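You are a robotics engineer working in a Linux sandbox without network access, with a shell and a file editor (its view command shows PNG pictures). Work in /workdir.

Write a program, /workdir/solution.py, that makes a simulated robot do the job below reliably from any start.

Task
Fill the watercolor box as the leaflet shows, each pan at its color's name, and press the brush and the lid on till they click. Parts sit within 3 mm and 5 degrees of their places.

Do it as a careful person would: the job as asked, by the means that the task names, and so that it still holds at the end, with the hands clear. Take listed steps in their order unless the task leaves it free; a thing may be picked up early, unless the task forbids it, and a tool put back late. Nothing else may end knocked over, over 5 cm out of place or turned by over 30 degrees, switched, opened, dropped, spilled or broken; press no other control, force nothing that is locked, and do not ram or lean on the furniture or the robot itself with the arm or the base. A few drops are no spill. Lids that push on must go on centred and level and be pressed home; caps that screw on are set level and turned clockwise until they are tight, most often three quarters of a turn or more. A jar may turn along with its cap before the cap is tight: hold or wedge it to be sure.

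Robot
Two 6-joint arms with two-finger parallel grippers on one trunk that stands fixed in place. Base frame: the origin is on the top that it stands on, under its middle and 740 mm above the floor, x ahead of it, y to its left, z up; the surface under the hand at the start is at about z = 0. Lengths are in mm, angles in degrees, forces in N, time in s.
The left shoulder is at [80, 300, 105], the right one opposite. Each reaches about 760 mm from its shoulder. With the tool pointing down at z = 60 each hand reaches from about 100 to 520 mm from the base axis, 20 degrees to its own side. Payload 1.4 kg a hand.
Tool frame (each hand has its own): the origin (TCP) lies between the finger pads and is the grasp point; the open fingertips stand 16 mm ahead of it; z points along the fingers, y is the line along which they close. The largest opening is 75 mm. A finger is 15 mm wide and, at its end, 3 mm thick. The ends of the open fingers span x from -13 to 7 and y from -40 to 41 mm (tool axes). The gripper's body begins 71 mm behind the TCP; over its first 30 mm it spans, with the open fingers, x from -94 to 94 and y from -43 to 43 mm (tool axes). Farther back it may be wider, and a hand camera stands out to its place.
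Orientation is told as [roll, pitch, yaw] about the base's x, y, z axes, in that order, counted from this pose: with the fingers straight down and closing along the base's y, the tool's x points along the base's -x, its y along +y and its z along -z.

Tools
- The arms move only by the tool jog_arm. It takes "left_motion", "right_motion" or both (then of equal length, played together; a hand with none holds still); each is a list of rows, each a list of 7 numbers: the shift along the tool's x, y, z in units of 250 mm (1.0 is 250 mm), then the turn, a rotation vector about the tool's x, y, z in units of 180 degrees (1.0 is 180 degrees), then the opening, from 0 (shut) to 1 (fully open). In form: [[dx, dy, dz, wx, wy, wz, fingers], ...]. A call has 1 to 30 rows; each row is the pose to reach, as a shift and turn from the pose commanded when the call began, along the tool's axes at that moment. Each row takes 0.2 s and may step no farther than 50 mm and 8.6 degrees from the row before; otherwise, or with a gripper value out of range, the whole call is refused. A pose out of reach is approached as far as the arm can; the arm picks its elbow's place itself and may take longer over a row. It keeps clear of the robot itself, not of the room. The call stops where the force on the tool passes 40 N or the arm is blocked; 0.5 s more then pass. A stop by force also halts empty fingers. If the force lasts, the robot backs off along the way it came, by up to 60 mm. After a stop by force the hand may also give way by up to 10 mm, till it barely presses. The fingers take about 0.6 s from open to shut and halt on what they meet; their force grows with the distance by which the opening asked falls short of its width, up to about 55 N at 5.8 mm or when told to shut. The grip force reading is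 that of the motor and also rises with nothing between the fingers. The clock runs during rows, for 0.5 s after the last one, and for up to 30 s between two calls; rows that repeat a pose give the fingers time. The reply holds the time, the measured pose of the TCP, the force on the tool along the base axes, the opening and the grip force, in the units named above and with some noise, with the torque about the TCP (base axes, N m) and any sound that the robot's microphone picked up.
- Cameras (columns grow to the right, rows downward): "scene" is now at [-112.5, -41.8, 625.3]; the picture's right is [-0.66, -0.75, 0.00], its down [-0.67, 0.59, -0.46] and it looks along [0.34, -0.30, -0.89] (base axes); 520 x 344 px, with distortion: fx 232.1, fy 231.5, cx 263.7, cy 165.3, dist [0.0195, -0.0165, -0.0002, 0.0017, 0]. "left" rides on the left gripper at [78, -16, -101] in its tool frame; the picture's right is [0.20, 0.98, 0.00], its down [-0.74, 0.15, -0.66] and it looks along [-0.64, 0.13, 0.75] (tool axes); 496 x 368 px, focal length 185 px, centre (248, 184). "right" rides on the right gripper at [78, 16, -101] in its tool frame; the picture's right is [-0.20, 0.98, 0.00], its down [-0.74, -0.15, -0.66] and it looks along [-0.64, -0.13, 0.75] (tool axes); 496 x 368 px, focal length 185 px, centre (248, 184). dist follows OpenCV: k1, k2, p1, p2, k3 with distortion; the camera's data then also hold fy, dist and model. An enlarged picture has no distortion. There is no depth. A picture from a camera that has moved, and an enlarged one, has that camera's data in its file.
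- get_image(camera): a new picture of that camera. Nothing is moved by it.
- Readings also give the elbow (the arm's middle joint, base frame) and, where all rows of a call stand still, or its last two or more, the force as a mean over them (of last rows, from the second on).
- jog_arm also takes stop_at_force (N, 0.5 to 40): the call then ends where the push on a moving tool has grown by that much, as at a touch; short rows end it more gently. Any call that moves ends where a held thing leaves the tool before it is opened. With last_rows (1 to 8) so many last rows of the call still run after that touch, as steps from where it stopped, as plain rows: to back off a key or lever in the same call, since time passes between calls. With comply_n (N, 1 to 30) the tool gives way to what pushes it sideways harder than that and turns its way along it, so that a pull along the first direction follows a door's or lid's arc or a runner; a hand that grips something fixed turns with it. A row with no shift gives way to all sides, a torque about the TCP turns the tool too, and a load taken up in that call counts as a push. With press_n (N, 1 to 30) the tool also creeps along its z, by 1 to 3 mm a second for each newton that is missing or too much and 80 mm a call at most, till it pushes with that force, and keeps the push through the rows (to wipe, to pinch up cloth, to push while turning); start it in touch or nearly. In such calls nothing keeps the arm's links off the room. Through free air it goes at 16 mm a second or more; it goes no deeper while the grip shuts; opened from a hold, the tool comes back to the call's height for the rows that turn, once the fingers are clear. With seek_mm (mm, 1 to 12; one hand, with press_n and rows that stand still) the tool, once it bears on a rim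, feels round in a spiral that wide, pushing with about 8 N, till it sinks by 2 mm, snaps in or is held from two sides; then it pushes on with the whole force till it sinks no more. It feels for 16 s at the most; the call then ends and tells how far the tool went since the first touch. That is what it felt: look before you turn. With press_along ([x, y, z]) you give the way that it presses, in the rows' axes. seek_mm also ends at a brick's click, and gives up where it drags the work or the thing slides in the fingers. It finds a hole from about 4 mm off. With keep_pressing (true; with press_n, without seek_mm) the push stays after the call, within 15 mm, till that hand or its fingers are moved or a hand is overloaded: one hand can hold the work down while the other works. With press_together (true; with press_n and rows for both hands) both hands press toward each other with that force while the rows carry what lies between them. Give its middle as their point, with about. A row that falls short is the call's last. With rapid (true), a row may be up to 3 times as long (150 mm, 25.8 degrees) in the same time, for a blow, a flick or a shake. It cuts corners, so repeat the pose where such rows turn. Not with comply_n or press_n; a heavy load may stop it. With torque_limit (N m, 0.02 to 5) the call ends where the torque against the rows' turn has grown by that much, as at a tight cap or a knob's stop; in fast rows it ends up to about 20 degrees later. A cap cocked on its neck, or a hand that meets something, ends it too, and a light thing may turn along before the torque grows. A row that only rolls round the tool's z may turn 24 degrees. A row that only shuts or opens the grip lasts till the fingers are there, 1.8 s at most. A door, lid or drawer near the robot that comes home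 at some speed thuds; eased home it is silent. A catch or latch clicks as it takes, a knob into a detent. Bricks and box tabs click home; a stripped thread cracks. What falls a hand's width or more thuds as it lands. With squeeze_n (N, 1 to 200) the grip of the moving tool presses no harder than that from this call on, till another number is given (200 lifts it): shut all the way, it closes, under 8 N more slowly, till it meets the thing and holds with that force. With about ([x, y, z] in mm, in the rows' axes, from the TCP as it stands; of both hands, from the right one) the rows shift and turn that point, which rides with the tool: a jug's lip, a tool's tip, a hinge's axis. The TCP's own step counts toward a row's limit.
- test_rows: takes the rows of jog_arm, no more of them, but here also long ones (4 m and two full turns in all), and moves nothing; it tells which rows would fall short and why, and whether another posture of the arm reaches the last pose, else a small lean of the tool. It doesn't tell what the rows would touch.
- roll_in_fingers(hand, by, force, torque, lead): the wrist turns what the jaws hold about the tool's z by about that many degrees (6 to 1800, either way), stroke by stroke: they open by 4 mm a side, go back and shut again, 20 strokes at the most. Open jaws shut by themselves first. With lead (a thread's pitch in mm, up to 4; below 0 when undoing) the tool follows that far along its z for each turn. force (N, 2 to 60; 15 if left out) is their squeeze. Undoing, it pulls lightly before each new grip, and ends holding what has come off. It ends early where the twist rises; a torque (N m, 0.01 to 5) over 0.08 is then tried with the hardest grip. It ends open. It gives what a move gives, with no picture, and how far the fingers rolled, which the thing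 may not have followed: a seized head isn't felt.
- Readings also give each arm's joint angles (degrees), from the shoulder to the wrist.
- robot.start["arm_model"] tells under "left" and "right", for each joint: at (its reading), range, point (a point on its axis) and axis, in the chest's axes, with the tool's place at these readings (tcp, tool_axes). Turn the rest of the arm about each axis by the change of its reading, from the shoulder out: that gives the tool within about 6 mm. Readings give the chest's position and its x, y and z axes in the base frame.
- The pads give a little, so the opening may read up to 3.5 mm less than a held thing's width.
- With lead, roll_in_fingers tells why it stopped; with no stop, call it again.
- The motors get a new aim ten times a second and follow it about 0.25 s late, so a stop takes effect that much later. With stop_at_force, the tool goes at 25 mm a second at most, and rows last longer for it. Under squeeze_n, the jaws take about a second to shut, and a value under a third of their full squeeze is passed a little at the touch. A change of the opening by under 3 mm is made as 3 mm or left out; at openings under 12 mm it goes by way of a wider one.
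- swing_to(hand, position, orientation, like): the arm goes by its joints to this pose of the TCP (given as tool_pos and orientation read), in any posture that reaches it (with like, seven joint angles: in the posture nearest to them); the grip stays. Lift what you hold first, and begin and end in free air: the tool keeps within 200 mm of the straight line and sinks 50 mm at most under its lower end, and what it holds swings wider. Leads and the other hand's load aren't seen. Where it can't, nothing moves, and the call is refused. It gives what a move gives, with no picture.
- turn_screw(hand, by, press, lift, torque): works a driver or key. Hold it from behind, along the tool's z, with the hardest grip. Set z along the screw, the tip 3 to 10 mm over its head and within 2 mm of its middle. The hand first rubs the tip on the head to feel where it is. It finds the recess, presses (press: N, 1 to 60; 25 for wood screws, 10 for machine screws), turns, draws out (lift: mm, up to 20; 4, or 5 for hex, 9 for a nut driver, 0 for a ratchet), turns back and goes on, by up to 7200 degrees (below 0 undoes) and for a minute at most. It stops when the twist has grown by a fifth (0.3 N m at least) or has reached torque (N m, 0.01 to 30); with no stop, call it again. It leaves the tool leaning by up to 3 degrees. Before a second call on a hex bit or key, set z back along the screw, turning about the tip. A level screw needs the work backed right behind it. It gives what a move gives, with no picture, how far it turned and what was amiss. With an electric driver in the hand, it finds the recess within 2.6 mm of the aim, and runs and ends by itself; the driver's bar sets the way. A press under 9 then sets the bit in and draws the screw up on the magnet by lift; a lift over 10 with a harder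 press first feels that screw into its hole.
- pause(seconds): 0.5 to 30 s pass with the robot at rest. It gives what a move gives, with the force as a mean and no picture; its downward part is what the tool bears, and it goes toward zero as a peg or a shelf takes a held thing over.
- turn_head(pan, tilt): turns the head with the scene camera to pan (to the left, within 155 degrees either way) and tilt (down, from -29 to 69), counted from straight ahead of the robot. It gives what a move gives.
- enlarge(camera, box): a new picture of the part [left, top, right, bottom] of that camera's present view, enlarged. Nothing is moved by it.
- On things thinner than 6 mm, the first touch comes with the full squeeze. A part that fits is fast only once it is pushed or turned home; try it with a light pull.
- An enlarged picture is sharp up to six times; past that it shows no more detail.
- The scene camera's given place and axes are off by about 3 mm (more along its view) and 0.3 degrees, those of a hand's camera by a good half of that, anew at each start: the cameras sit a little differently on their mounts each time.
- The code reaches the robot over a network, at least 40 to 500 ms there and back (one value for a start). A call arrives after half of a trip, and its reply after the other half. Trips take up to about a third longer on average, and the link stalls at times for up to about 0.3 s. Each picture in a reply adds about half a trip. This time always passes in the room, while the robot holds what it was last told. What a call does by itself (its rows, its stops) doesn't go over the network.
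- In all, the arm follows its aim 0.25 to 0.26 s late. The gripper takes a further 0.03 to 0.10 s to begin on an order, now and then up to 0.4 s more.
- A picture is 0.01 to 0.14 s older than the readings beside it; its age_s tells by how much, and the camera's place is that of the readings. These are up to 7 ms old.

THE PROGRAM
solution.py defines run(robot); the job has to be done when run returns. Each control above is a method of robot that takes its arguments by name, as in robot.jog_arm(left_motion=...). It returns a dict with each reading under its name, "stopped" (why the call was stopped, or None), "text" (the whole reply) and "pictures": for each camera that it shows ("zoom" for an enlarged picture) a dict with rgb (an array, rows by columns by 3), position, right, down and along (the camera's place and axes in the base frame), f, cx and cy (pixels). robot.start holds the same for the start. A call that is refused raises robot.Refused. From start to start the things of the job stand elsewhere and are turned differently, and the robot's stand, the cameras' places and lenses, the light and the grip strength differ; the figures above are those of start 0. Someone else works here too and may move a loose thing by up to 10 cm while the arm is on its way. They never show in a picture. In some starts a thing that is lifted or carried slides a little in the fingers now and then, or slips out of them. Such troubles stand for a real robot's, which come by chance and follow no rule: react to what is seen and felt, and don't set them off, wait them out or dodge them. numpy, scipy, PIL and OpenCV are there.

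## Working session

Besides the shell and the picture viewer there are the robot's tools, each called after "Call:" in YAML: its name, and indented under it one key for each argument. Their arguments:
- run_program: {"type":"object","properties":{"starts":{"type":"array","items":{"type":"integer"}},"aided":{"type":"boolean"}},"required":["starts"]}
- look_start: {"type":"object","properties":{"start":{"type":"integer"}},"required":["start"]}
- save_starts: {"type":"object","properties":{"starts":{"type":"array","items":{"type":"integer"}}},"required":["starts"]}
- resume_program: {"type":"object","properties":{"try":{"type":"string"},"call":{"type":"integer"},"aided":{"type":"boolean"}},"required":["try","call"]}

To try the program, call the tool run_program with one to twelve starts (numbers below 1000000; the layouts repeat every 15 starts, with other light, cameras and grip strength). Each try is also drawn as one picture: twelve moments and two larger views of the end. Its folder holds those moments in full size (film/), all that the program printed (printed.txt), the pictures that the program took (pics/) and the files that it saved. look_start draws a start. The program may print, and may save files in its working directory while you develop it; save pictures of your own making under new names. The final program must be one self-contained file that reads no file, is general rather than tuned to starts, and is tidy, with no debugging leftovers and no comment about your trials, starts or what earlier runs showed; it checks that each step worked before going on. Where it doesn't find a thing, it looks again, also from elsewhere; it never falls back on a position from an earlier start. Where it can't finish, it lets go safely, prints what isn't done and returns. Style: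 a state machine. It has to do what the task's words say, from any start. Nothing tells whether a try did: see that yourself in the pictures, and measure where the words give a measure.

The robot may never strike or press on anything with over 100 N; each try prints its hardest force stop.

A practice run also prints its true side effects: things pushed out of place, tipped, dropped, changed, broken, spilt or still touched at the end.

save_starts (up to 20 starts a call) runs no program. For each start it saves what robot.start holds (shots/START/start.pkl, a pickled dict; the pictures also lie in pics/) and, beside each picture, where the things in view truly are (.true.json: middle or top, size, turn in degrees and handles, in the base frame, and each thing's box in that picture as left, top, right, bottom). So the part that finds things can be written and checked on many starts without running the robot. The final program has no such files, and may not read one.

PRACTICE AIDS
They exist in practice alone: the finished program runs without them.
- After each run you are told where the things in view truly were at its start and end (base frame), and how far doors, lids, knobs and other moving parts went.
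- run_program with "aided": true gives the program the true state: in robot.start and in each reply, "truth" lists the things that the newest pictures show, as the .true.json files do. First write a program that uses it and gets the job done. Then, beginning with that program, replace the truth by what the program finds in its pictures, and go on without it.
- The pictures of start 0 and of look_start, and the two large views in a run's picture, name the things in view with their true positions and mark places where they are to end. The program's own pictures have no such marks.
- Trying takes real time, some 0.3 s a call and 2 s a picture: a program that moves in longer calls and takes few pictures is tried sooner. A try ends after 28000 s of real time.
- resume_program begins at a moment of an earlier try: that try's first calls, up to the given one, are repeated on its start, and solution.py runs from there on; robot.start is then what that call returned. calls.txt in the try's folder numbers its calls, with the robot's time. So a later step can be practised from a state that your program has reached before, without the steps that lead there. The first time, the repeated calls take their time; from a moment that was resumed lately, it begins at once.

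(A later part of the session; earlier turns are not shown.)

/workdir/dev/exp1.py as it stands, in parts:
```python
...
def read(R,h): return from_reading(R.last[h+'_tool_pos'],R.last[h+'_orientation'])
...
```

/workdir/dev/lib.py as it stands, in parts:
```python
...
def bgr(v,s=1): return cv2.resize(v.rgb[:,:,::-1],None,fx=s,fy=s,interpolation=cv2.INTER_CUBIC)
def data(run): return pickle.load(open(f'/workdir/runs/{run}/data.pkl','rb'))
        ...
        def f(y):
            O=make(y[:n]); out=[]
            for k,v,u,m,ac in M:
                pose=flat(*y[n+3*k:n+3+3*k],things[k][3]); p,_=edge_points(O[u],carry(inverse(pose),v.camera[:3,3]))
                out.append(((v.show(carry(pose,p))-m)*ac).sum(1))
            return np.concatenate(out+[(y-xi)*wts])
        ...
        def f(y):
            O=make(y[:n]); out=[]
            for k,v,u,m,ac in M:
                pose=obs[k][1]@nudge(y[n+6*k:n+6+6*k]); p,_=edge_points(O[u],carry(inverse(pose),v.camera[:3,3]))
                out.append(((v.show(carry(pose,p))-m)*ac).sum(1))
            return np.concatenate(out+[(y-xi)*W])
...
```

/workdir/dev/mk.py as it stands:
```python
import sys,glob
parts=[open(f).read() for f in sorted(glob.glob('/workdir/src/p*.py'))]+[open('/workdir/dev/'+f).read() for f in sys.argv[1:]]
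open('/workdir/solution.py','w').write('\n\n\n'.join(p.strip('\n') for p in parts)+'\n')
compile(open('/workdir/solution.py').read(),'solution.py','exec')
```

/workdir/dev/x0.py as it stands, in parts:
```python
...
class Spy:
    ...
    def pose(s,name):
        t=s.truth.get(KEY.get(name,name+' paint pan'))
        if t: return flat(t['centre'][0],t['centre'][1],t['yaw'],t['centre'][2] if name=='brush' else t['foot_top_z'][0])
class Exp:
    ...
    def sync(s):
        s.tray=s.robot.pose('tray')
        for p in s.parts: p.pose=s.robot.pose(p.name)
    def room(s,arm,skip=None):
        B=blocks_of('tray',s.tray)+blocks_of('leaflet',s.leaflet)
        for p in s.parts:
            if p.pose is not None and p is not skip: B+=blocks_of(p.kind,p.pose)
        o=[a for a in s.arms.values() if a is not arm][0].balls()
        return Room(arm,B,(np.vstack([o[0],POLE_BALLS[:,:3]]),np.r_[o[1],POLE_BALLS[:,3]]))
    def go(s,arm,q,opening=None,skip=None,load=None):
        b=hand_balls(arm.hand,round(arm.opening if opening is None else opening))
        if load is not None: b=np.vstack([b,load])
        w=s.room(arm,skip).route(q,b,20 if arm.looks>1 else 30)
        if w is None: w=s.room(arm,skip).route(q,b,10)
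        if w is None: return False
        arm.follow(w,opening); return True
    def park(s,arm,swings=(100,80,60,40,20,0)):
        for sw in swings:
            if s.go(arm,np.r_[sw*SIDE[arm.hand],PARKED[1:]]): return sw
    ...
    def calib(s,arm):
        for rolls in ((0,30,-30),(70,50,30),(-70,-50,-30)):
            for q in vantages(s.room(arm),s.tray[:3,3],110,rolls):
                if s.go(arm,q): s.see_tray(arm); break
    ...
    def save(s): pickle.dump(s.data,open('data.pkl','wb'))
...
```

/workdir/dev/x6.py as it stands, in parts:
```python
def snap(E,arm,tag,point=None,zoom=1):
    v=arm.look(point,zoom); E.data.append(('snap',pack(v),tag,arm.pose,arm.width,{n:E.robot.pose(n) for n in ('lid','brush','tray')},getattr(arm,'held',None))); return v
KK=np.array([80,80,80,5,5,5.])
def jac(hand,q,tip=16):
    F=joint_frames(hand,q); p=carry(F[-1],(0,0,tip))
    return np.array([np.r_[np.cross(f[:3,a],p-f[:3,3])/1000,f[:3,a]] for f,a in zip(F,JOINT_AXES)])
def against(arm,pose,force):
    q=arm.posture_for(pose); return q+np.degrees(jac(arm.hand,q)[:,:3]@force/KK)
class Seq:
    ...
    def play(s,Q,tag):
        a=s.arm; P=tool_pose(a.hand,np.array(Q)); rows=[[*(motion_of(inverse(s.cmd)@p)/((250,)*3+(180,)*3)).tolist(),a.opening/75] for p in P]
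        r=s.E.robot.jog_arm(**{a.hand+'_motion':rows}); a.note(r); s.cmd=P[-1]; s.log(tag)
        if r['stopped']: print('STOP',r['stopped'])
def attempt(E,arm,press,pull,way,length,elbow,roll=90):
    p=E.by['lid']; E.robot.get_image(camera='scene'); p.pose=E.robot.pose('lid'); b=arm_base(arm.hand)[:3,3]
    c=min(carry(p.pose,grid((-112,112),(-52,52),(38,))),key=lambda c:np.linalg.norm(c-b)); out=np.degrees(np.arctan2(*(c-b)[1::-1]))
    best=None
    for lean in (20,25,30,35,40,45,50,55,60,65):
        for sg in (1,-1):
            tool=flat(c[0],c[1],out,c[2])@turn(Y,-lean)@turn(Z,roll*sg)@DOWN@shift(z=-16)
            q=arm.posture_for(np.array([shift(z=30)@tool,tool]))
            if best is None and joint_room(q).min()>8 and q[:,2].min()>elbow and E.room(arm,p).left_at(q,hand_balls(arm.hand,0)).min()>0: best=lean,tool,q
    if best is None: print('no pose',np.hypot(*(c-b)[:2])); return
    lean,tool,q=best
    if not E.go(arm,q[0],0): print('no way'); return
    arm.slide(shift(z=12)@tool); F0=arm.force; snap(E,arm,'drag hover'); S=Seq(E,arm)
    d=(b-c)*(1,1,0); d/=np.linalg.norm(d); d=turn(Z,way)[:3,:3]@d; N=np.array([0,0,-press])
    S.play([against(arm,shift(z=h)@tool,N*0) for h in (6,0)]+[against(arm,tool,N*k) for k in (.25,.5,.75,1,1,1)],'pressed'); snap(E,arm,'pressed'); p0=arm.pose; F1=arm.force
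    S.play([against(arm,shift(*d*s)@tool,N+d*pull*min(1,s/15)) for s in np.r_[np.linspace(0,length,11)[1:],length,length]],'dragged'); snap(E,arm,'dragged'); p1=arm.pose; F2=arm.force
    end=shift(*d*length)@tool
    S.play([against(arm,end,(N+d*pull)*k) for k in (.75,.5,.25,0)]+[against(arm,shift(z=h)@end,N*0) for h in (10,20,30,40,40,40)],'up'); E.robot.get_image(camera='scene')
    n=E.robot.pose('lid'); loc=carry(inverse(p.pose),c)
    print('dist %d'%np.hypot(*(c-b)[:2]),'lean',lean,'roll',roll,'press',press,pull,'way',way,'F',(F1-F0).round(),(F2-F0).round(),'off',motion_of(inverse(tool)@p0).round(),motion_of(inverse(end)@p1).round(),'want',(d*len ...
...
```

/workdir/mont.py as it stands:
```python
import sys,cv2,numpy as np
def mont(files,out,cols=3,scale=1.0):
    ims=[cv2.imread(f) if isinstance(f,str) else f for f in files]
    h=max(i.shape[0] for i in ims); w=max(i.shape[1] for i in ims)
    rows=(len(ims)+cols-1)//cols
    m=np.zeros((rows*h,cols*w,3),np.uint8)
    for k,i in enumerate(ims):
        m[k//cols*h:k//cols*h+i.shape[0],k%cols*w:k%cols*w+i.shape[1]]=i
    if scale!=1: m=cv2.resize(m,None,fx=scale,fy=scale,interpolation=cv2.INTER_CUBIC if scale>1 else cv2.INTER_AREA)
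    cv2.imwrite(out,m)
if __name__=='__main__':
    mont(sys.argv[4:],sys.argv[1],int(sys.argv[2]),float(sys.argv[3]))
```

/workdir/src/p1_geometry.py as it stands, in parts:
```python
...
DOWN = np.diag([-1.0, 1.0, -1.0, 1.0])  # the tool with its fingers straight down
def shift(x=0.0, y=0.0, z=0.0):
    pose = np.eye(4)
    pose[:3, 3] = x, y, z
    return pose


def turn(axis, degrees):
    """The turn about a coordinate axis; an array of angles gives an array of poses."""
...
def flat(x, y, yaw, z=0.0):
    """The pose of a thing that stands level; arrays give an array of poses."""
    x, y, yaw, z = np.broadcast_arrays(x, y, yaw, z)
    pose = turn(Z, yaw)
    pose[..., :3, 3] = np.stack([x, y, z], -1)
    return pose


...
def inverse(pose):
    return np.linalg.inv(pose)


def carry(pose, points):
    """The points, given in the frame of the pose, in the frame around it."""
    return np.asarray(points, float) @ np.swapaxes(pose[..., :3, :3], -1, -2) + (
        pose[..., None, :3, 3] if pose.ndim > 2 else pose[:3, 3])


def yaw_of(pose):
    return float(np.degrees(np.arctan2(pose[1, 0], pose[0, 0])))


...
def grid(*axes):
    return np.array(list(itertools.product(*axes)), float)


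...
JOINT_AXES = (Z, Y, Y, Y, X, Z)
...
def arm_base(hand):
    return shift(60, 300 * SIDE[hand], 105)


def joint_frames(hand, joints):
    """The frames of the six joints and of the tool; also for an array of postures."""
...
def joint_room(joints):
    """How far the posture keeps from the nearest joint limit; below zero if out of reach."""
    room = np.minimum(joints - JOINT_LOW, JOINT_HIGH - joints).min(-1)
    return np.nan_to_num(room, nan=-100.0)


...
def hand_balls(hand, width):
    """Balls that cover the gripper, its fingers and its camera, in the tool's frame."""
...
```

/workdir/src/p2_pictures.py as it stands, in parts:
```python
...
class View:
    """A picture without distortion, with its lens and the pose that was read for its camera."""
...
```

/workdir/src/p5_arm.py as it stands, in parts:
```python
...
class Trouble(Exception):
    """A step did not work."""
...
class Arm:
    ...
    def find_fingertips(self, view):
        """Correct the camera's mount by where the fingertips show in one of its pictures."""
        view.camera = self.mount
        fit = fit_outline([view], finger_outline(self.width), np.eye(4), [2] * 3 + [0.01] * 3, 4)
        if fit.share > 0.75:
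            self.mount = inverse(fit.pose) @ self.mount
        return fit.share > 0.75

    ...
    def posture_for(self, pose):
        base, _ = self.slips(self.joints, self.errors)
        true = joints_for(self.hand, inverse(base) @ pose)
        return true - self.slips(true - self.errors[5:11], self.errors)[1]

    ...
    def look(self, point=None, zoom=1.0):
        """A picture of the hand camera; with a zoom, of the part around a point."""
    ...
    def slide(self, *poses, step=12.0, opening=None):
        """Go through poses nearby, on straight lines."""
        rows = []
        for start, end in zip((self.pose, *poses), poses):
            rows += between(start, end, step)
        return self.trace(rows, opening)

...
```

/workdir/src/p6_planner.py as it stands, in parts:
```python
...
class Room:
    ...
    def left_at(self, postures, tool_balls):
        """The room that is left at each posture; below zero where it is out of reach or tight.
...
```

```bash
cd /workdir/dev; cat > t3.py <<'EOF'
from lib import *
def jac(hand,q,tip=0):
    F=joint_frames(hand,q); p=carry(F[-1],(0,0,tip))
    return np.array([np.r_[np.cross(f[:3,a],p-f[:3,3])/1000,f[:3,a]] for f,a in zip(F,JOINT_AXES)])
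for run in ('016_start6','016_start2','016_start4','016_start7'):
    print(run)
    for d in data(run):
        if d[0]=='log':
            t=-jac('right',d[3])@d[4]; e=d[2]-d[3]
            if d[1]=='start': t0=t
            print('%-8s'%d[1],'e',e.round(1),'tau',(t-t0*(d[1]!='start')).round(2),'F',d[4].round(1),'z %.1f'%carry(d[5],(0,0,16))[2], 'K',((t-t0)/np.radians(e+1e-9)).round()[abs(e)>0.4] if d[1]!='start' else '')
EOF
python3 t3.py
```

```text
016_start6
start    e [0. 0. 0. 0. 0. 0.] tau [0.11 0.36 0.77 0.52 0.   0.1 ] F [ 2.6  0.4  0.5 -0.   0.  -0. ] z 51.7 K 
pressed  e [-0.1  1.8  2.3 13.1 -4.2  3. ] tau [-0.56 15.36  8.56  2.47 -1.05  0.39] F [-6.2 -0.7 27.7  0.2 -0.2  0.1] z 16.5 K [490. 217.  11.  14.   7.]
dragged  e [-1.   1.4  2.2 18.   3.7  4.1] tau [-4.75 11.88  8.12  3.33  0.87  0.53] F [-0.2  7.7 20.8  0.3 -0.4  0.2] z 18.3 K [264. 472. 215.  11.  14.   7.]
up       e [-0.2 -0.6  1.1 -0.9 -0.1  0.3] tau [-0.79 -1.01 -1.29 -0.73  0.24 -0.09] F [-0.5  1.  -1.2  0.  -0.   0.1] z 77.4 K [ 95. -68.  47.]
start    e [0. 0. 0. 0. 0. 0.] tau [-0.44  0.7   1.54  1.27  0.11 -0.03] F [ 5.6  1.5  0.9 -0.   0.   0. ] z 47.7 K 
pressed  e [0.1 1.9 1.5 8.4 0.5 0. ] tau [ 0.69 13.09  6.69  0.89 -0.09  0.01] F [-3.8 -1.  24.5  0.  -0.   0. ] z 28.6 K [385. 260.   6. -10.]
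dragged  e [-0.7  1.4  1.8 11.6  6.8 -2.2] tau [-3.68  9.6   5.42  1.18  1.37 -0.38] F [-0.1  7.1 18.1  0.1 -0.2  0. ] z 30.9 K [283. 383. 176.   6.  12.  10.]
up       e [-0.  -0.3  0.8  0.1  0.5 -0.2] tau [ 0.27 -1.14 -2.68 -2.26 -0.02  0.01] F [-4.3  0.1 -0.7  0.   0.   0. ] z 80.7 K [-192.   -3.]
start    e [0. 0. 0. 0. 0. 0.] tau [-0.28  0.62  0.81  0.45  0.07  0.08] F [ 1.9  0.6  1.1  0.   0.1 -0. ] z 50.4 K 
pressed  e [-0.1  4.2  2.4 23.2 -7.4  4.4] tau [ 0.52  2.27  0.06 -0.62 -0.47 -0.13] F [-5.3 -0.7  5.5  0.  -0.1  0. ] z 33.9 K [31.  1. -2.  4. -2.]
dragged  e [-1.   3.8  2.5 27.1 -1.8  2.9] tau [-2.46  4.66  3.84  1.69  0.45  0.22] F [ 4.   4.5  9.1  0.1 -0.1  0. ] z 33.0 K [143.  70.  87.   4. -14.   4.]
up       e [ -1.3   9.6 -10.4  25.6  -2.6   3.3] tau [ 0.09 -1.57 -1.43 -0.7   0.07 -0.1 ] F [ 0.6  0.2 -1.6  0.  -0.   0.1] z 182.5 K [-4. -9.  8. -2. -2. -2.]
start    e [0. 0. 0. 0. 0. 0.] tau [-0.61  1.1   0.93  0.41  0.12  0.07] F [0.9 1.  2.  0.  0.  0. ] z 50.7 K 
pressed  e [-0.2  1.7  1.6 10.7 -4.   1.8] tau [-0.08 12.21  7.51  1.99 -0.93  0.33] F [-2.   1.3 24.9  0.2 -0.1  0. ] z 19.2 K [400. 262.  11.  13.  10.]
dragged  e [-0.   1.5  1.6 20.9 -3.8  3.9] tau [ 0.38 10.66  9.97  4.63 -0.85  0.7 ] F [10.3 -0.2 21.1  0.1 -0.5 -0. ] z 21.3 K [408. 347.  13.  13.  10.]
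up       e [ 0.  -0.4 -0.2  0.5 -0.  -0.3] tau [ 0.69 -2.27 -1.69 -0.58 -0.05 -0.09] F [ 0.4 -0.2 -2.4 -0.  -0.   0. ] z 73.6 K [305. -68.]
016_start2
start    e [0. 0. 0. 0. 0. 0.] tau [-0.6   1.06  1.24  0.7   0.16  0.11] F [ 2.5  1.5  1.6  0.   0.  -0. ] z 50.3 K 
pressed  e [-0.   1.3  0.8  7.8 -2.4  1.7] tau [ 0.28  8.21  4.48  1.42 -0.66  0.21] F [-2.7 -0.1 15.5  0.2 -0.1  0.1] z 29.8 K [374. 334.  10.  16.   7.]
dragged  e [-0.7 -0.   0.7  4.2  3.3  1.4] tau [-2.67  2.46  2.06  0.95  0.75  0.2 ] F [ 3.3  5.8  5.4  0.1 -0.   0.1] z -0.4 K [221. 166.  13.  13.   8.]
up       e [ 0.1 -0.4  0.   0.3  0.1  0.3] tau [ 0.85 -2.32 -2.16 -1.06 -0.2  -0.16] F [-0.1 -0.4 -2.2 -0.  -0.  -0. ] z 75.4 K []
start    e [0. 0. 0. 0. 0. 0.] tau [-0.3  -0.24 -0.92 -0.71 -0.   -0.09] F [-3.9 -0.3  0.  -0.   0.   0. ] z 50.2 K 
pressed  e [ 0.   2.3  1.7 14.5 -3.8  2.4] tau [-0.21 16.15  9.99  3.72 -1.05  0.52] F [-8.  -0.7 27.3  0.2 -0.3  0. ] z 16.1 K [400. 340.  15.  16.  12.]
dragged  e [ 0.2 -3.7 10.2 15.7 -2.9  3.4] tau [ 0.55  2.55  1.82  0.86 -0.29  0.09] F [-2.9 -1.   4.5  0.1 -0.1  0. ] z -0.6 K [-39.  10.   3.   6.   2.]
up       e [-0.4 -0.2  1.5 17.2 -1.1  3.1] tau [ 0.67 -1.06  0.02  0.34 -0.01 -0.01] F [ 0.5 -0.5 -2.2  0.  -0.   0. ] z 150.9 K [-96.   1.   1.   0.  -0.]
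start    e [0. 0. 0. 0. 0. 0.] tau [-0.46  0.46  0.51  0.28  0.12  0.07] F [ 0.9  0.9  0.7 -0.   0.   0. ] z 48.7 K 
pressed  e [-0.   4.6  2.2 27.7 -6.6  5. ] tau [ 1.21  2.23  0.34 -0.27 -0.62 -0.15] F [-4.8 -2.   4.8  0.1 -0.1 -0. ] z 33.7 K [28.  9. -1.  5. -2.]
dragged  e [-0.5  3.5  2.4 23.6 -1.9  2.2] tau [-0.16  0.46  0.71  0.4   0.05  0.05] F [ 2.8  1.2  1.2  0.   0.  -0. ] z 1.9 K [17.  8. 17.  1. -1.  1.]
016_start4
start    e [0. 0. 0. 0. 0. 0.] tau [ 0.14  1.4   0.8   0.3  -0.11  0.06] F [-0.7 -0.4  2.3 -0.   0.   0. ] z 50.6 K 
pressed  e [-0.2  2.2  0.3 15.2 -3.2  3.1] tau [-0.48 12.55  7.38  3.2  -0.57  0.46] F [-6.7 -1.3 22.3  0.2 -0.1  0. ] z 22.0 K [320.  12.  10.   9.]
dragged  e [-1.4  0.5  1.5 13.7  0.8  3.1] tau [-11.79  -1.39   0.16   0.16  -0.33   0.42] F [-0.6 23.8 -0.3 -3.1 -0.5 -3.3] z 1.2 K [ 470. -164.    6.    1.  -25.    8.]
up       e [-0.9 -5.1 -5.2  6.  -1.8  0.7] tau [ 2.9  -4.38 -0.38 -0.02  0.01 -0.12] F [13.9 -2.5 -5.8  0.2  0.6  0.1] z 5.6 K [-184.   50.    4.   -0.   -0.  -10.]
016_start7
start    e [0. 0. 0. 0. 0. 0.] tau [-0.46  0.82  0.58  0.25  0.07  0.09] F [ 0.   0.7  1.3 -0.   0.   0. ] z 48.6 K 
pressed  e [-0.2  3.   2.1 30.1 -5.1  6. ] tau [ 1.    1.95  0.5   0.21 -0.47 -0.08] F [-4.3 -2.2  4.6  0.1 -0.   0. ] z 31.6 K [37. 14.  0.  5. -1.]
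dragged  e [-1.5  2.3  2.6 27.6  0.4  1.7] tau [-3.05  1.22  1.3   0.53  0.47 -0.11] F [ 1.6  6.6  3.2 -0.2  0.3 -0.5] z 6.6 K [118.  30.  29.   1.  65.  -4.]
```

```bash
cd /workdir/dev; python3 -c "
from lib import *
ims=[]
for run,ks in (('016_start6',(0,1,2,3,4,5)),('016_start2',(0,1,2)),('016_start4',(0,1,2))):
    D=[d for d in data(run) if d[0]=='snap']
    for k in ks:
        d=D[k]; ims.append(bgr(View(*d[1]),2)[80:560,190:800])
mont(ims,'/workdir/pics/m.png',3,1)
"
```

```text
(no output)
```

View /workdir/pics/m.png

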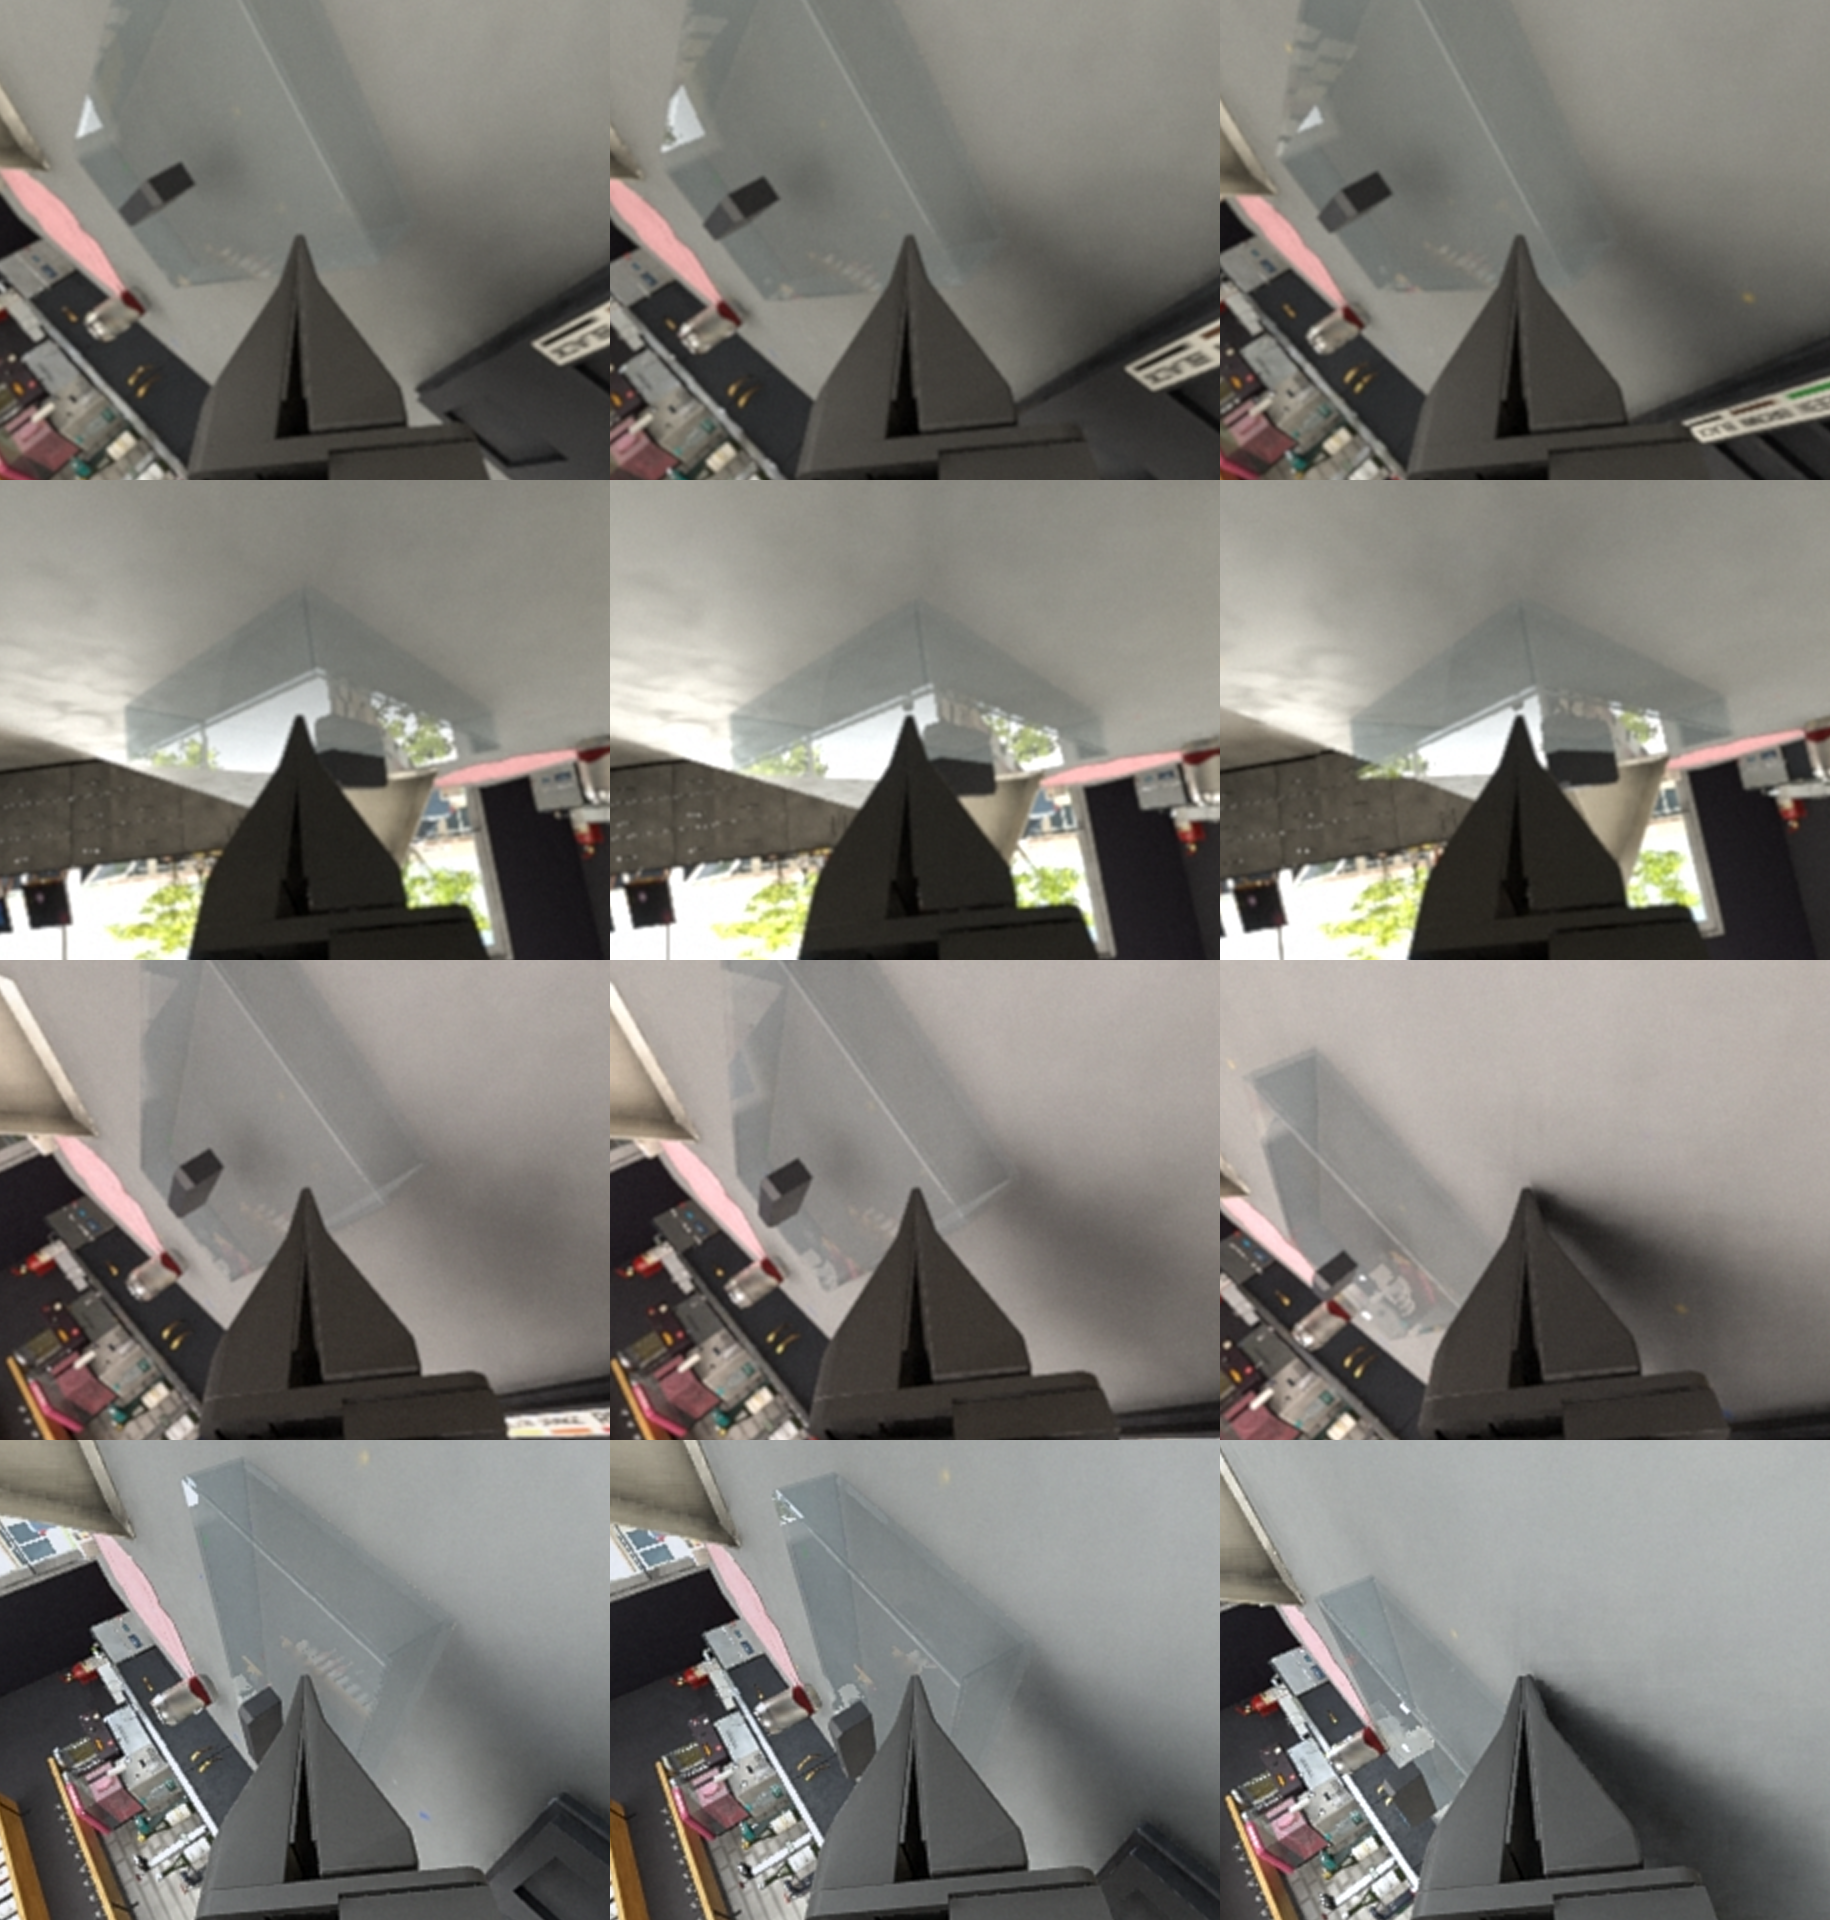

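```bash
cd /workdir/runs; for r in 012_* 013_*; do echo $r; grep -E "^(STROKE|tip|pad|wedge|corner|dist|tray)" $r/printed.txt | cut -c1-220; done
```

```text
012_start0
tips True [-1.16 -0.74  0.4 ]
tips True [-0.22 -0.03 -2.49]
STROKE lean 0 roll 0 open 0 press 4 dz -1.7 [-0.4 -0.9  5. ] [-4.7 -0.4  4.2] tool [ 9.  7. -0.] lid [2. 2. 0.] 0 None None
STROKE lean 0 roll 0 open 0 press 4 dz -1.4 [ 4.  -5.2  6.6] [ 5.9 -0.6  6.6] tool [-10.  -7.  -0.] lid [-2. -1.  0.] 0 None None
STROKE lean 0 roll 0 open 0 press 12 dz -2.8 [-1.4  3.   8.8] [-7.2 -2.4 11. ] tool [ 4.  3. -0.] lid [1. 0. 0.] 0 None None
STROKE lean 0 roll 0 open 0 press 12 dz -2.7 [ 2.3 -5.  12.7] [ 6.8  3.3 11.7] tool [-5. -4. -0.] lid [-1.  0.  0.] 0 None None
STROKE lean 0 roll 0 open 0 press 25 dz -4.8 [ 0.  -0.5 21. ] [-3.9 -4.9 24.2] tool [ 3.  4. -2.] lid [0. 1. 0.] 0 None None
STROKE lean 0 roll 0 open 0 press 25 dz -4.3 [ 0.1  0.7 21.8] [ 2.5  2.2 24.4] tool [-4. -2. -2.] lid [-1. -1.  0.] 0 None None
012_start3
tips True [ 0.39 -1.67  0.54]
tips True [ 2.25  0.64 -0.68]
STROKE lean 30 roll 0 open 0 press 8 dz -2.3 [-2.9  2.5 12.5] [-1.4 -4.7  4.6] tool [3. 6. 0.] lid [0. 1. 0.] 0 None None
STROKE lean 30 roll 0 open 0 press 8 dz -2.3 [-2.4  4.6 11.2] [-0.1  4.9  3.2] tool [  1. -14.   1.] lid [ 1. -5.  0.] 0 None None
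STROKE lean 30 roll 0 open 40 press 8 dz -2.3 [-4.1  4.3  9.8] [-0.6 -3.   3.7] tool [3. 8. 1.] lid [0. 1. 0.] 0 None None
STROKE lean 30 roll 0 open 40 press 8 dz -2.0 [-3.   3.7  9.2] [-1.3  5.7  8.8] tool [  1. -17.   1.] lid [  3. -10.   0.] 0 None None
STROKE lean 30 roll 80 open 0 press 8 dz -4.1 [-1.6  4.6  6.5] [-1.7 -3.6  2.6] tool [ 2. 10. -1.] lid [1. 0. 0.] 1 None None
STROKE lean 30 roll 80 open 0 press 8 dz -4.0 [-3.6  4.8  9.1] [-2.5  8.9  9.4] tool [  5. -26.  -0.] lid [  7. -28.   0.] -1 None None
012_start5
tips True [-1.86  0.82  1.13]
tips True [-0.51 -0.52  0.01]
tray moved [ 15. -62.   0.]
012_start6
tips True [-0.43 -0.5   1.44]
tips True [ 0.8   2.18 -1.07]
dist 620.279485172991
STROKE lean 40 roll 0 open 0 press 6 dz -2.7 [-2.4 -0.8  5.7] [6.7 1.9 8.4] tool [-6. -2. -1.] lid [-5. -2.  0.] -1 None None
dist 614.9710615750957
STROKE lean 40 roll 0 open 0 press 15 dz -4.3 [-7.2 -1.1  8.7] [-2.2 -0.4  9. ] tool [-2.  0. -2.] lid [6. 2. 0.] 1 None None
dist 621.2544539270757
STROKE lean 30 roll 80 open 0 press 6 dz -5.0 [-1.5  0.7  5.3] [-0.4 -0.7  4.7] tool [-5.  1. -1.] lid [-4. -1.  0.] 0 None None
dist 617.1322584222073
STROKE lean 30 roll 80 open 0 press 15 dz -7.4 [ 0.7  2.9 11.7] [ 8.6  3.6 12.4] tool [-3. -0. -2.] lid [-14.  -5.   0.] 0 None None
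dist 602.3741399472326
STROKE lean 40 roll 0 open 40 press 10 dz -2.9 [-1.8 -0.8  8.8] [-0.5  0.5  7.5] tool [-6. -2. -1.] lid [1. 1. 0.] -1 None None
dist 603.5784673714479
STROKE lean 30 roll 80 open 0 press 28 dz -8.4 [-12.2  -2.   11.3] [-18.   -1.7  20.4] tool [-4. -1. -6.] lid [-7. -3.  0.] 1 None None
012_start7
tips True [ 2.33 -0.27 -1.62]
tips True [ 0.66 -0.21  1.86]
dist 689.9815018723807
STROKE lean 60 roll 0 open 0 press 6 dz -2.4 [1.7 0.1 7.3] [10.1  4.2  4.8] tool [-7. -3. 16.] lid [0. 0. 0.] 0 None None
dist 689.9815018723807
STROKE lean 60 roll 0 open 0 press 15 dz -0.6 [-16.3  -6.2  11.6] [-1.3 -3.3 13.6] tool [-6. -3. 16.] lid [0. 0. 0.] 0 None None
dist 689.9815018723807
STROKE lean 50 roll 80 open 0 press 6 dz -5.1 [-5.2 -3.1  0.3] [-0.6 -0.1  2.7] tool [-9. -3. -3.] lid [-2. -2.  0.] -1 None None
dist 686.0026357099238
STROKE lean 50 roll 80 open 0 press 15 dz -6.9 [-4.2 -1.8  3.4] [-0.2 -1.7  6.9] tool [-6. -1. -6.] lid [ 0. -1.  0.] 0 None None
dist 685.6943193698554
STROKE lean 60 roll 0 open 40 press 10 dz -3.4 [ 1.6  1.  12.4] [7.5 2.6 7.8] tool [-5. -2. 17.] lid [-1.  0.  0.] 0 None None
dist 684.7428909824959
STROKE lean 50 roll 80 open 0 press 28 dz -7.6 [-1.   0.4  5.5] [5.8 3.4 8.8] tool [-3. -0. -7.] lid [ 0. -1.  0.] 0 None None
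013_start2
corner dist 623 lean 40 D 0 way 70 dz -1.8 [-1.4  0.7 -0.6] [-1.2 -0.3 -1.3] tool [ -5. -39.   3.] lid [15.  2.] [15.  2.] 2 None 0.0
tip0 no pose 648.1583944140018
tip dist 648 lean 40 D 15 way 70 dz -4.3 [5.4 0.2 6.3] [12.4  4.8  5.1] tool [ -3. -49.  -1.] lid [ -5. -30.] [-13. -36.] 7 None 0.0
pad dist 625 lean 40 D 8 way 0 dz -5.3 [-4.7 -0.5  0. ] [ 0.5  0.9 -2.6] tool [-50.  -7.  -7.] lid [0. 0.] [0. 0.] 0 None 34.1
013_start4
tip dist 678 lean 45 D 12 way 60 dz -3.3 [1.3 1.1 3.2] [13.2  4.7 -1.6] tool [-24. -61. -15.] lid [ 0. -1.] [ 0. -1.] 0 None 0.0
tip dist 677 lean 45 D 25 way 60 dz -5.6 [-9.7 -3.1  7.3] [-12.7  -4.2   0.9] tool [-13. -35.  -9.] lid [3. 1.] [3. 1.] 1 stopped in row 9 (right hand): the force on the tool passed its limit at 40 N (the readings are fr
pad dist 673 lean 40 D 12 way 30 dz -5.0 [-16.5  -4.1   1.7] [-4.9  0.8  0.5] tool [-47. -39.  -9.] lid [-1. -3.] [-1. -3.] 0 None 33.8
tip dist 680 lean 45 D 25 way 0 dz -4.9 [0.4 1.5 3.4] [ 2.5  1.2 -2.3] tool [-80. -19. -31.] lid [2. 0.] [2. 0.] 0 None 0.0
013_start6
wedge dist 608 lean 40 D 0 way 70 dz -1.8 [ 3.7  2.1 -2.2] [ 6.5  2.4 -1.7] tool [ -4. -42.   0.] lid [8. 1.] [8. 1.] -1 None 0.0
tip dist 623 lean 30 D 8 way 70 dz -6.9 [-3.9  0.  -0.9] [ 1.4 -0.2 -0.5] tool [ -7. -59.  -0.] lid [-15. -82.] [-15. -83.] 3 None 0.0
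tip dist 596 lean 25 D 20 way 70 dz -8.0 [-9.8 -2.4  9.4] [-9.4  1.6  8. ] tool [  7. -43.  -2.] lid [ 10. -26.] [ -2. -33.] 7 None 0.0
corner dist 588 lean 30 D 0 way 0 dz -1.4 [-3.2  0.3  0.5] [0.3 1.1 0.1] tool [-40.   0.  -1.] lid [17.  2.] [17.  2.] 1 None 0.8
pad dist 604 lean 40 D 15 way 0 dz -7.8 [ 1.4 -0.4  2.7] [ 3.7  1.2 -1.2] tool [-55.  -2.  -9.] lid [-26.  -6.] [-26.  -6.] -2 None 33.2
013_start7
pad dist 676 lean 45 D 12 way 70 dz -7.7 [7.4 2.8 1. ] [ 7.6  5.2 -1.3] tool [ -6. -51.  -1.] lid [ 0. -1.] [ 0. -1.] 0 None 34.1
pad no pose 676.0407341920649
wedge dist 678 lean 45 D 0 way 40 dz -3.3 [ 4.   2.2 -0.5] [ 1.6  1.  -0.6] tool [-22. -35.   3.] lid [4. 2.] [4. 2.] 1 None 0.0
tip dist 691 lean 50 D 35 way 0 dz -10.0 [-4.  -1.4  5.3] [-2.4 -1.   0.9] tool [-73. -23. -30.] lid [-11.  -9.] [-11.  -9.] -2 None 0.0
```

```bash
cd /workdir/dev; python3 - <<'EOF'
s=open('x6.py').read()
s=s.replace("KK=np.array([80,80,80,5,5,5.])","KK=np.array([200,235,140,10,10,8.])")
s=s.replace('''def jac(hand,q,tip=16):
    F=joint_frames(hand,q); p=carry(F[-1],(0,0,tip))''','''TIP=[0,0,16]
def jac(hand,q):
    F=joint_frames(hand,q); p=carry(F[-1],TIP)''')
s=s.replace("if r['stopped']: print('STOP',r['stopped'])","if r['stopped']: print('STOP',r['stopped'][:70]); s.cmd=a.read_pose; a.slide(shift(z=50)@a.pose); raise Trouble('stop')")
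a=s.index('def attempt(')
s=s[:a]+'''def attempt(E,arm,roll,opening,lean,press,way,length):
    p=E.by['lid']; E.robot.get_image(camera='scene'); p.pose=E.robot.pose('lid'); b=arm_base(arm.hand)[:3,3]
    best=None; ins=28 if opening!=40 else 12
    pts=carry(p.pose,grid(np.linspace(ins-130,130-ins,15),np.linspace(ins-70,70-ins,6),(38,)))
    for c in sorted(pts,key=lambda c:np.linalg.norm(c-b))[:14]:
        out=np.degrees(np.arctan2(*(c-b)[1::-1]))
        for sg in (1,-1):
            R=flat(c[0],c[1],out,c[2])@turn(Y,-lean)@turn(Z,roll*sg)@DOWN
            tip=np.array([-5.5*np.sign(R[2,0]) if roll<80 else 0,np.sign(R[2,1])*opening/2,16]); tool=R@shift(*-tip)
            q=arm.posture_for(np.array([shift(z=30)@tool,tool,shift(z=7)@tool])); B=hand_balls(arm.hand,opening)
            if best is None and joint_room(q).min()>8 and q[:,2].min()>45 and E.room(arm,p).left_at(q,B).min()>0 and E.room(arm).left_at(q[2:],B)[0]>2.5: best=c,tool,q,tip
    if best is None: print('no pose',roll,opening,lean); return
    c,tool,q,TIP[:]=best
    if not E.go(arm,q[0],opening): print('no way'); return
    arm.slide(shift(z=12)@tool); F0=arm.force; snap(E,arm,'drag hover'); S=Seq(E,arm)
    d=(b-c)*(1,1,0); d/=np.linalg.norm(d); d=turn(Z,way)[:3,:3]@d; N=np.array([0,0,-press]); pull=0.3*press
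    S.play([against(arm,shift(z=h)@tool,N*0) for h in (6,0)]+[against(arm,tool,N*k) for k in (.25,.5,.75,1,1,1)],'pressed'); snap(E,arm,'pressed'); p0=arm.pose; F1=arm.force
    log=[]; loc=carry(inverse(p.pose),c)
    for a0 in (0,length/2):
        S.play([against(arm,shift(*d*s)@tool,N+d*pull*min(1,s/15)) for s in a0+np.linspace(0,length/2,7)[1:]],'dragged'); E.robot.get_image(camera='scene')
        log.append('%.0f F%.0f/%.0f'%((carry(E.robot.pose('lid'),loc)-c)@d,-(arm.force-F0)@d,(arm.force-F0)[2]))
    snap(E,arm,'dragged'); end=shift(*d*length)@tool
    S.play([against(arm,end,(N+d*pull)*k) for k in (.75,.5,.25,0)]+[against(arm,shift(z=h)@end,N*0) for h in (10,20,30,40,40,40)],'up'); E.robot.get_image(camera='scene')
    n=E.robot.pose('lid')
    print('r%d'%np.hypot(*(c-b)[:2]),'roll',roll,'open',opening,'lean',lean,'N',press,'way',way,'F',(F1-F0).round(),*log,'end %.0f'%((carry(n,loc)-c)@d),round(yaw_of(n)-yaw_of(p.pose)))
def run(robot):
    E=Exp(robot); t0=time.time(); x=round(E.tray[0,3])
    try:
        for a in E.arms.values(): E.park(a,(0,))
        arm=E.arms['right']; arm.find_fingertips(arm.look(carry(arm.pose,(0,0,8)),2.5))
        E.calib(arm); E.sync(); k=0
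        V=[(35,70,50),(0,0,45),(90,0,50),(90,40,50),(45,60,55),(90,0,35)]
        for press in (10,5):
            for v in V:
                y=E.robot.pose('lid')[1,3]; way=75 if y>E.y0-25 else -80
                try: attempt(E,arm,*v,press,way,50)
                except Trouble as e: print(v,e)
        robot.turn_head(pan=150,tilt=-20); robot.get_image(camera='scene')
    finally:
        E.save(); print('real',round(time.time()-t0))
'''
s=s.replace("E.calib(arm); E.sync(); k=0","E.calib(arm); E.sync(); E.y0=E.robot.pose('lid')[1,3]")
open('x6.py','w').write(s)
EOF
python3 mk.py x0.py x6.py
```

```text
(no output)
```

Call:
run_program:
  starts: [6,2,4]
  aided: true

```text
start 6: the program ran to its end; ended at 210 s after 167 calls; force stops 0; side effects: none; picture: runs/017_start6/film.png
truly, at the start (base frame, mm): watercolor tray middle [508.0, -145.0, 14.0], turned 74.0 degrees; yellow paint pan middle [254.0, 7.0, 7.0], turned -137.0 degrees; orange paint pan middle [243.0, -83.0, 7.0], turned -20.0 degrees; red paint pan middle [167.0, 90.0, 7.0], turned 95.0 degrees; pink paint pan middle [92.0, 24.0, 7.0], turned 81.0 degrees; purple paint pan middle [242.0, -137.0, 7.0], turned 76.0 degrees; blue paint pan middle [343.0, 133.0, 7.0], turned -59.0 degrees; teal paint pan middle [340.0, 66.0, 7.0], turned -6.0 degrees; green paint pan middle [346.0, -34.0, 7.0], turned -20.0 degrees; brown paint pan middle [317.0, -138.0, 7.0], turned -63.0 degrees; black paint pan middle [193.0, 17.0, 7.0], turned 10.0 degrees; amber vial middle [182.0, -144.0, 15.0], turned -66.0 degrees; steel water cup middle [409.0, 110.0, 14.0], turned -33.0 degrees; square mixing dish middle [239.0, 149.0, 9.0], turned 10.0 degrees; travel brush middle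 [534.0, 63.0, 17.0], turned 1.0 degrees; clear lid middle [785.0, -134.0, 30.0], turned -142.0 degrees
truly, at the end (base frame, mm): watercolor tray middle [508.0, -145.0, 14.0], turned 74.0 degrees; blue paint pan middle [343.0, 133.0, 7.0], turned -59.0 degrees; teal paint pan middle [340.0, 66.0, 7.0], turned -6.0 degrees; steel water cup middle [409.0, 110.0, 14.0], turned -33.0 degrees; travel brush middle [534.0, 63.0, 17.0], turned 1.0 degrees; clear lid middle [771.0, -166.0, 30.0], turned -139.0 degrees; brush rest middle [534.0, 63.0, 8.0], turned 1.0 degrees; leaflet middle [561.0, 285.0, 133.0], turned -1.0 degrees
r633 roll 35 open 70 lean 50 N 10 way 75 F [-4.  0. 13.] 0 F3/12 0 F6/11 end -0 0
r634 roll 0 open 0 lean 45 N 10 way 75 F [-12.  -4.  14.] 8 F4/13 27 F4/10 end 27 2
r626 roll 90 open 0 lean 50 N 10 way 75 F [-3. -0. 15.] 1 F6/12 1 F4/4 end 1 0
r604 roll 90 open 40 lean 50 N 10 way 75 F [-1.  1. 13.] 7 F3/12 7 F10/12 end 7 1
r624 roll 45 open 60 lean 55 N 10 way -80 F [ 4. -1. 17.] -0 F9/15 -0 F9/13 end -0 0
r624 roll 90 open 0 lean 35 N 10 way -80 F [ 9.  1. 17.] 9 F8/15 32 F9/14 end 33 -4
r621 roll 35 open 70 lean 50 N 5 way 75 F [-2.  1.  6.] 0 F1/8 0 F4/4 end 0 0
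r621 roll 0 open 0 lean 45 N 5 way 75 F [-3. -1.  5.] 0 F-2/5 0 F-1/-0 end 0 0
r621 roll 90 open 0 lean 50 N 5 way 75 F [ 1. -0.  5.] 0 F3/4 0 F1/-1 end 0 0
r600 roll 90 open 40 lean 50 N 5 way 75 F [1. 3. 2.] 1 F5/2 1 F10/6 end 1 0
r627 roll 45 open 60 lean 55 N 5 way 75 F [-4. -0. 10.] 0 F5/4 0 F6/6 end 0 0
r620 roll 90 open 0 lean 35 N 5 way 75 F [-4. -1.  7.] 9 F7/8 33 F6/7 end 33 4
real 374

start 2: the program ran to its end; ended at 134 s after 116 calls; force stops 1, the hardest at 40 N; side effects: none; picture: runs/017_start2/film.png
truly, at the start (base frame, mm): watercolor tray middle [485.0, -132.0, 14.0], turned -109.0 degrees; yellow paint pan middle [235.0, -24.0, 7.0], turned -7.0 degrees; orange paint pan middle [328.0, -46.0, 7.0], turned 171.0 degrees; red paint pan middle [123.0, -8.0, 7.0], turned -13.0 degrees; pink paint pan middle [208.0, 88.0, 7.0], turned 2.0 degrees; purple paint pan middle [89.0, -90.0, 7.0], turned -86.0 degrees; blue paint pan middle [436.0, 77.0, 7.0], turned -9.0 degrees; teal paint pan middle [338.0, 113.0, 7.0], turned -14.0 degrees; green paint pan middle [338.0, 41.0, 7.0], turned -179.0 degrees; brown paint pan middle [282.0, -152.0, 7.0], turned -16.0 degrees; black paint pan middle [183.0, -22.0, 7.0], turned -10.0 degrees; amber vial middle [199.0, 209.0, 15.0], turned -163.0 degrees; steel water cup middle [435.0, 134.0, 14.0], turned 83.0 degrees; square mixing dish middle [250.0, 278.0, 9.0], turned 98.0 degrees; travel brush middle [566.0, 114.0, 17.0], turned 23.0 degrees; clear lid middle [796.0, -121.0, 30.0], turned 50.0 degrees
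truly, at the end (base frame, mm): watercolor tray middle [485.0, -132.0, 14.0], turned -109.0 degrees; blue paint pan middle [436.0, 77.0, 7.0], turned -9.0 degrees; teal paint pan middle [338.0, 113.0, 7.0], turned -14.0 degrees; steel water cup middle [435.0, 134.0, 14.0], turned 83.0 degrees; square mixing dish middle [250.0, 278.0, 9.0], turned 98.0 degrees; travel brush middle [566.0, 114.0, 17.0], turned 23.0 degrees; clear lid middle [796.0, -136.0, 30.0], turned 54.0 degrees; brush rest middle [566.0, 114.0, 8.0], turned 23.0 degrees; leaflet middle [538.0, 277.0, 133.0], turned -1.0 degrees
r650 roll 35 open 70 lean 50 N 10 way 75 F [-10.  -4.  15.] -0 F-1/14 -0 F3/12 end -0 0
no pose 0 0 45
STOP stopped in row 6 (right hand): the force on the tool passed its limit 
(90, 0, 50) stop
r628 roll 90 open 40 lean 50 N 10 way 75 F [-7.  1. 15.] 14 F8/10 15 F10/8 end 15 2
r648 roll 45 open 60 lean 55 N 10 way 75 F [-9. -1. 19.] -0 F5/13 -0 F5/12 end 3 1
no pose 90 0 35
r650 roll 35 open 70 lean 50 N 5 way 75 F [8. 4. 8.] -0 F5/8 -0 F9/5 end -0 0
no pose 0 0 45
r650 roll 90 open 0 lean 50 N 5 way 75 F [-4. -0.  4.] -0 F4/5 -0 F2/-3 end -0 0
r627 roll 90 open 40 lean 50 N 5 way 75 F [-0.  1.  6.] -0 F2/5 -0 F7/8 end -0 0
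r650 roll 45 open 60 lean 55 N 5 way 75 F [-0.  1.  9.] 1 F5/4 3 F5/4 end 3 1
no pose 90 0 35
real 239

start 4: the program ran to its end; ended at 135 s after 96 calls; force stops 0; side effects: none; picture: runs/017_start4/film.png
truly, at the start (base frame, mm): watercolor tray middle [503.0, -43.0, 14.0], turned 3.0 degrees; yellow paint pan middle [261.0, 21.0, 7.0], turned 17.0 degrees; orange paint pan middle [255.0, -67.0, 7.0], turned -18.0 degrees; red paint pan middle [92.0, 121.0, 7.0], turned -107.0 degrees; pink paint pan middle [166.0, 50.0, 7.0], turned 99.0 degrees; purple paint pan middle [213.0, -175.0, 7.0], turned 117.0 degrees; blue paint pan middle [377.0, 112.0, 7.0], turned -41.0 degrees; teal paint pan middle [298.0, 92.0, 7.0], turned 89.0 degrees; green paint pan middle [321.0, -53.0, 7.0], turned -34.0 degrees; brown paint pan middle [334.0, -215.0, 7.0], turned -112.0 degrees; black paint pan middle [316.0, 41.0, 7.0], turned -18.0 degrees; amber vial middle [285.0, 137.0, 15.0], turned 15.0 degrees; steel water cup middle [420.0, -163.0, 14.0], turned -75.0 degrees; square mixing dish middle [105.0, -48.0, 9.0], turned 77.0 degrees; travel brush middle [605.0, 118.0, 17.0], turned -29.0 degrees; clear lid middle [785.0, -20.0, 30.0], turned 83.0 degrees
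truly, at the end (base frame, mm): watercolor tray middle [503.0, -43.0, 14.0], turned 3.0 degrees; blue paint pan middle [377.0, 112.0, 7.0], turned -41.0 degrees; amber vial middle [285.0, 137.0, 15.0], turned 15.0 degrees; travel brush middle [605.0, 118.0, 17.0], turned -29.0 degrees; clear lid middle [784.0, -35.0, 30.0], turned 85.0 degrees; brush rest middle [605.0, 118.0, 8.0], turned -29.0 degrees; leaflet middle [526.0, 278.0, 133.0], turned -2.0 degrees
no pose 35 70 50
no pose 0 0 45
r695 roll 90 open 0 lean 50 N 10 way 75 F [10.  4. 14.] 2 F8/13 4 F5/8 end 4 0
r673 roll 90 open 40 lean 50 N 10 way 75 F [-4. -2. 13.] 6 F7/13 10 F7/10 end 10 1
r691 roll 45 open 60 lean 55 N 10 way 75 F [-4. -3. 16.] 0 F6/12 0 F6/10 end 1 0
no pose 90 0 35
no pose 35 70 50
no pose 0 0 45
r692 roll 90 open 0 lean 50 N 5 way 75 F [-0.  3.  8.] 1 F2/5 2 F0/-0 end 2 1
r673 roll 90 open 40 lean 50 N 5 way 75 F [1. 1. 5.] 0 F6/5 0 F8/4 end 0 0
r693 roll 45 open 60 lean 55 N 5 way 75 F [ 1. -1.  6.] -0 F5/5 -0 F7/5 end -0 0
no pose 90 0 35
real 221
```

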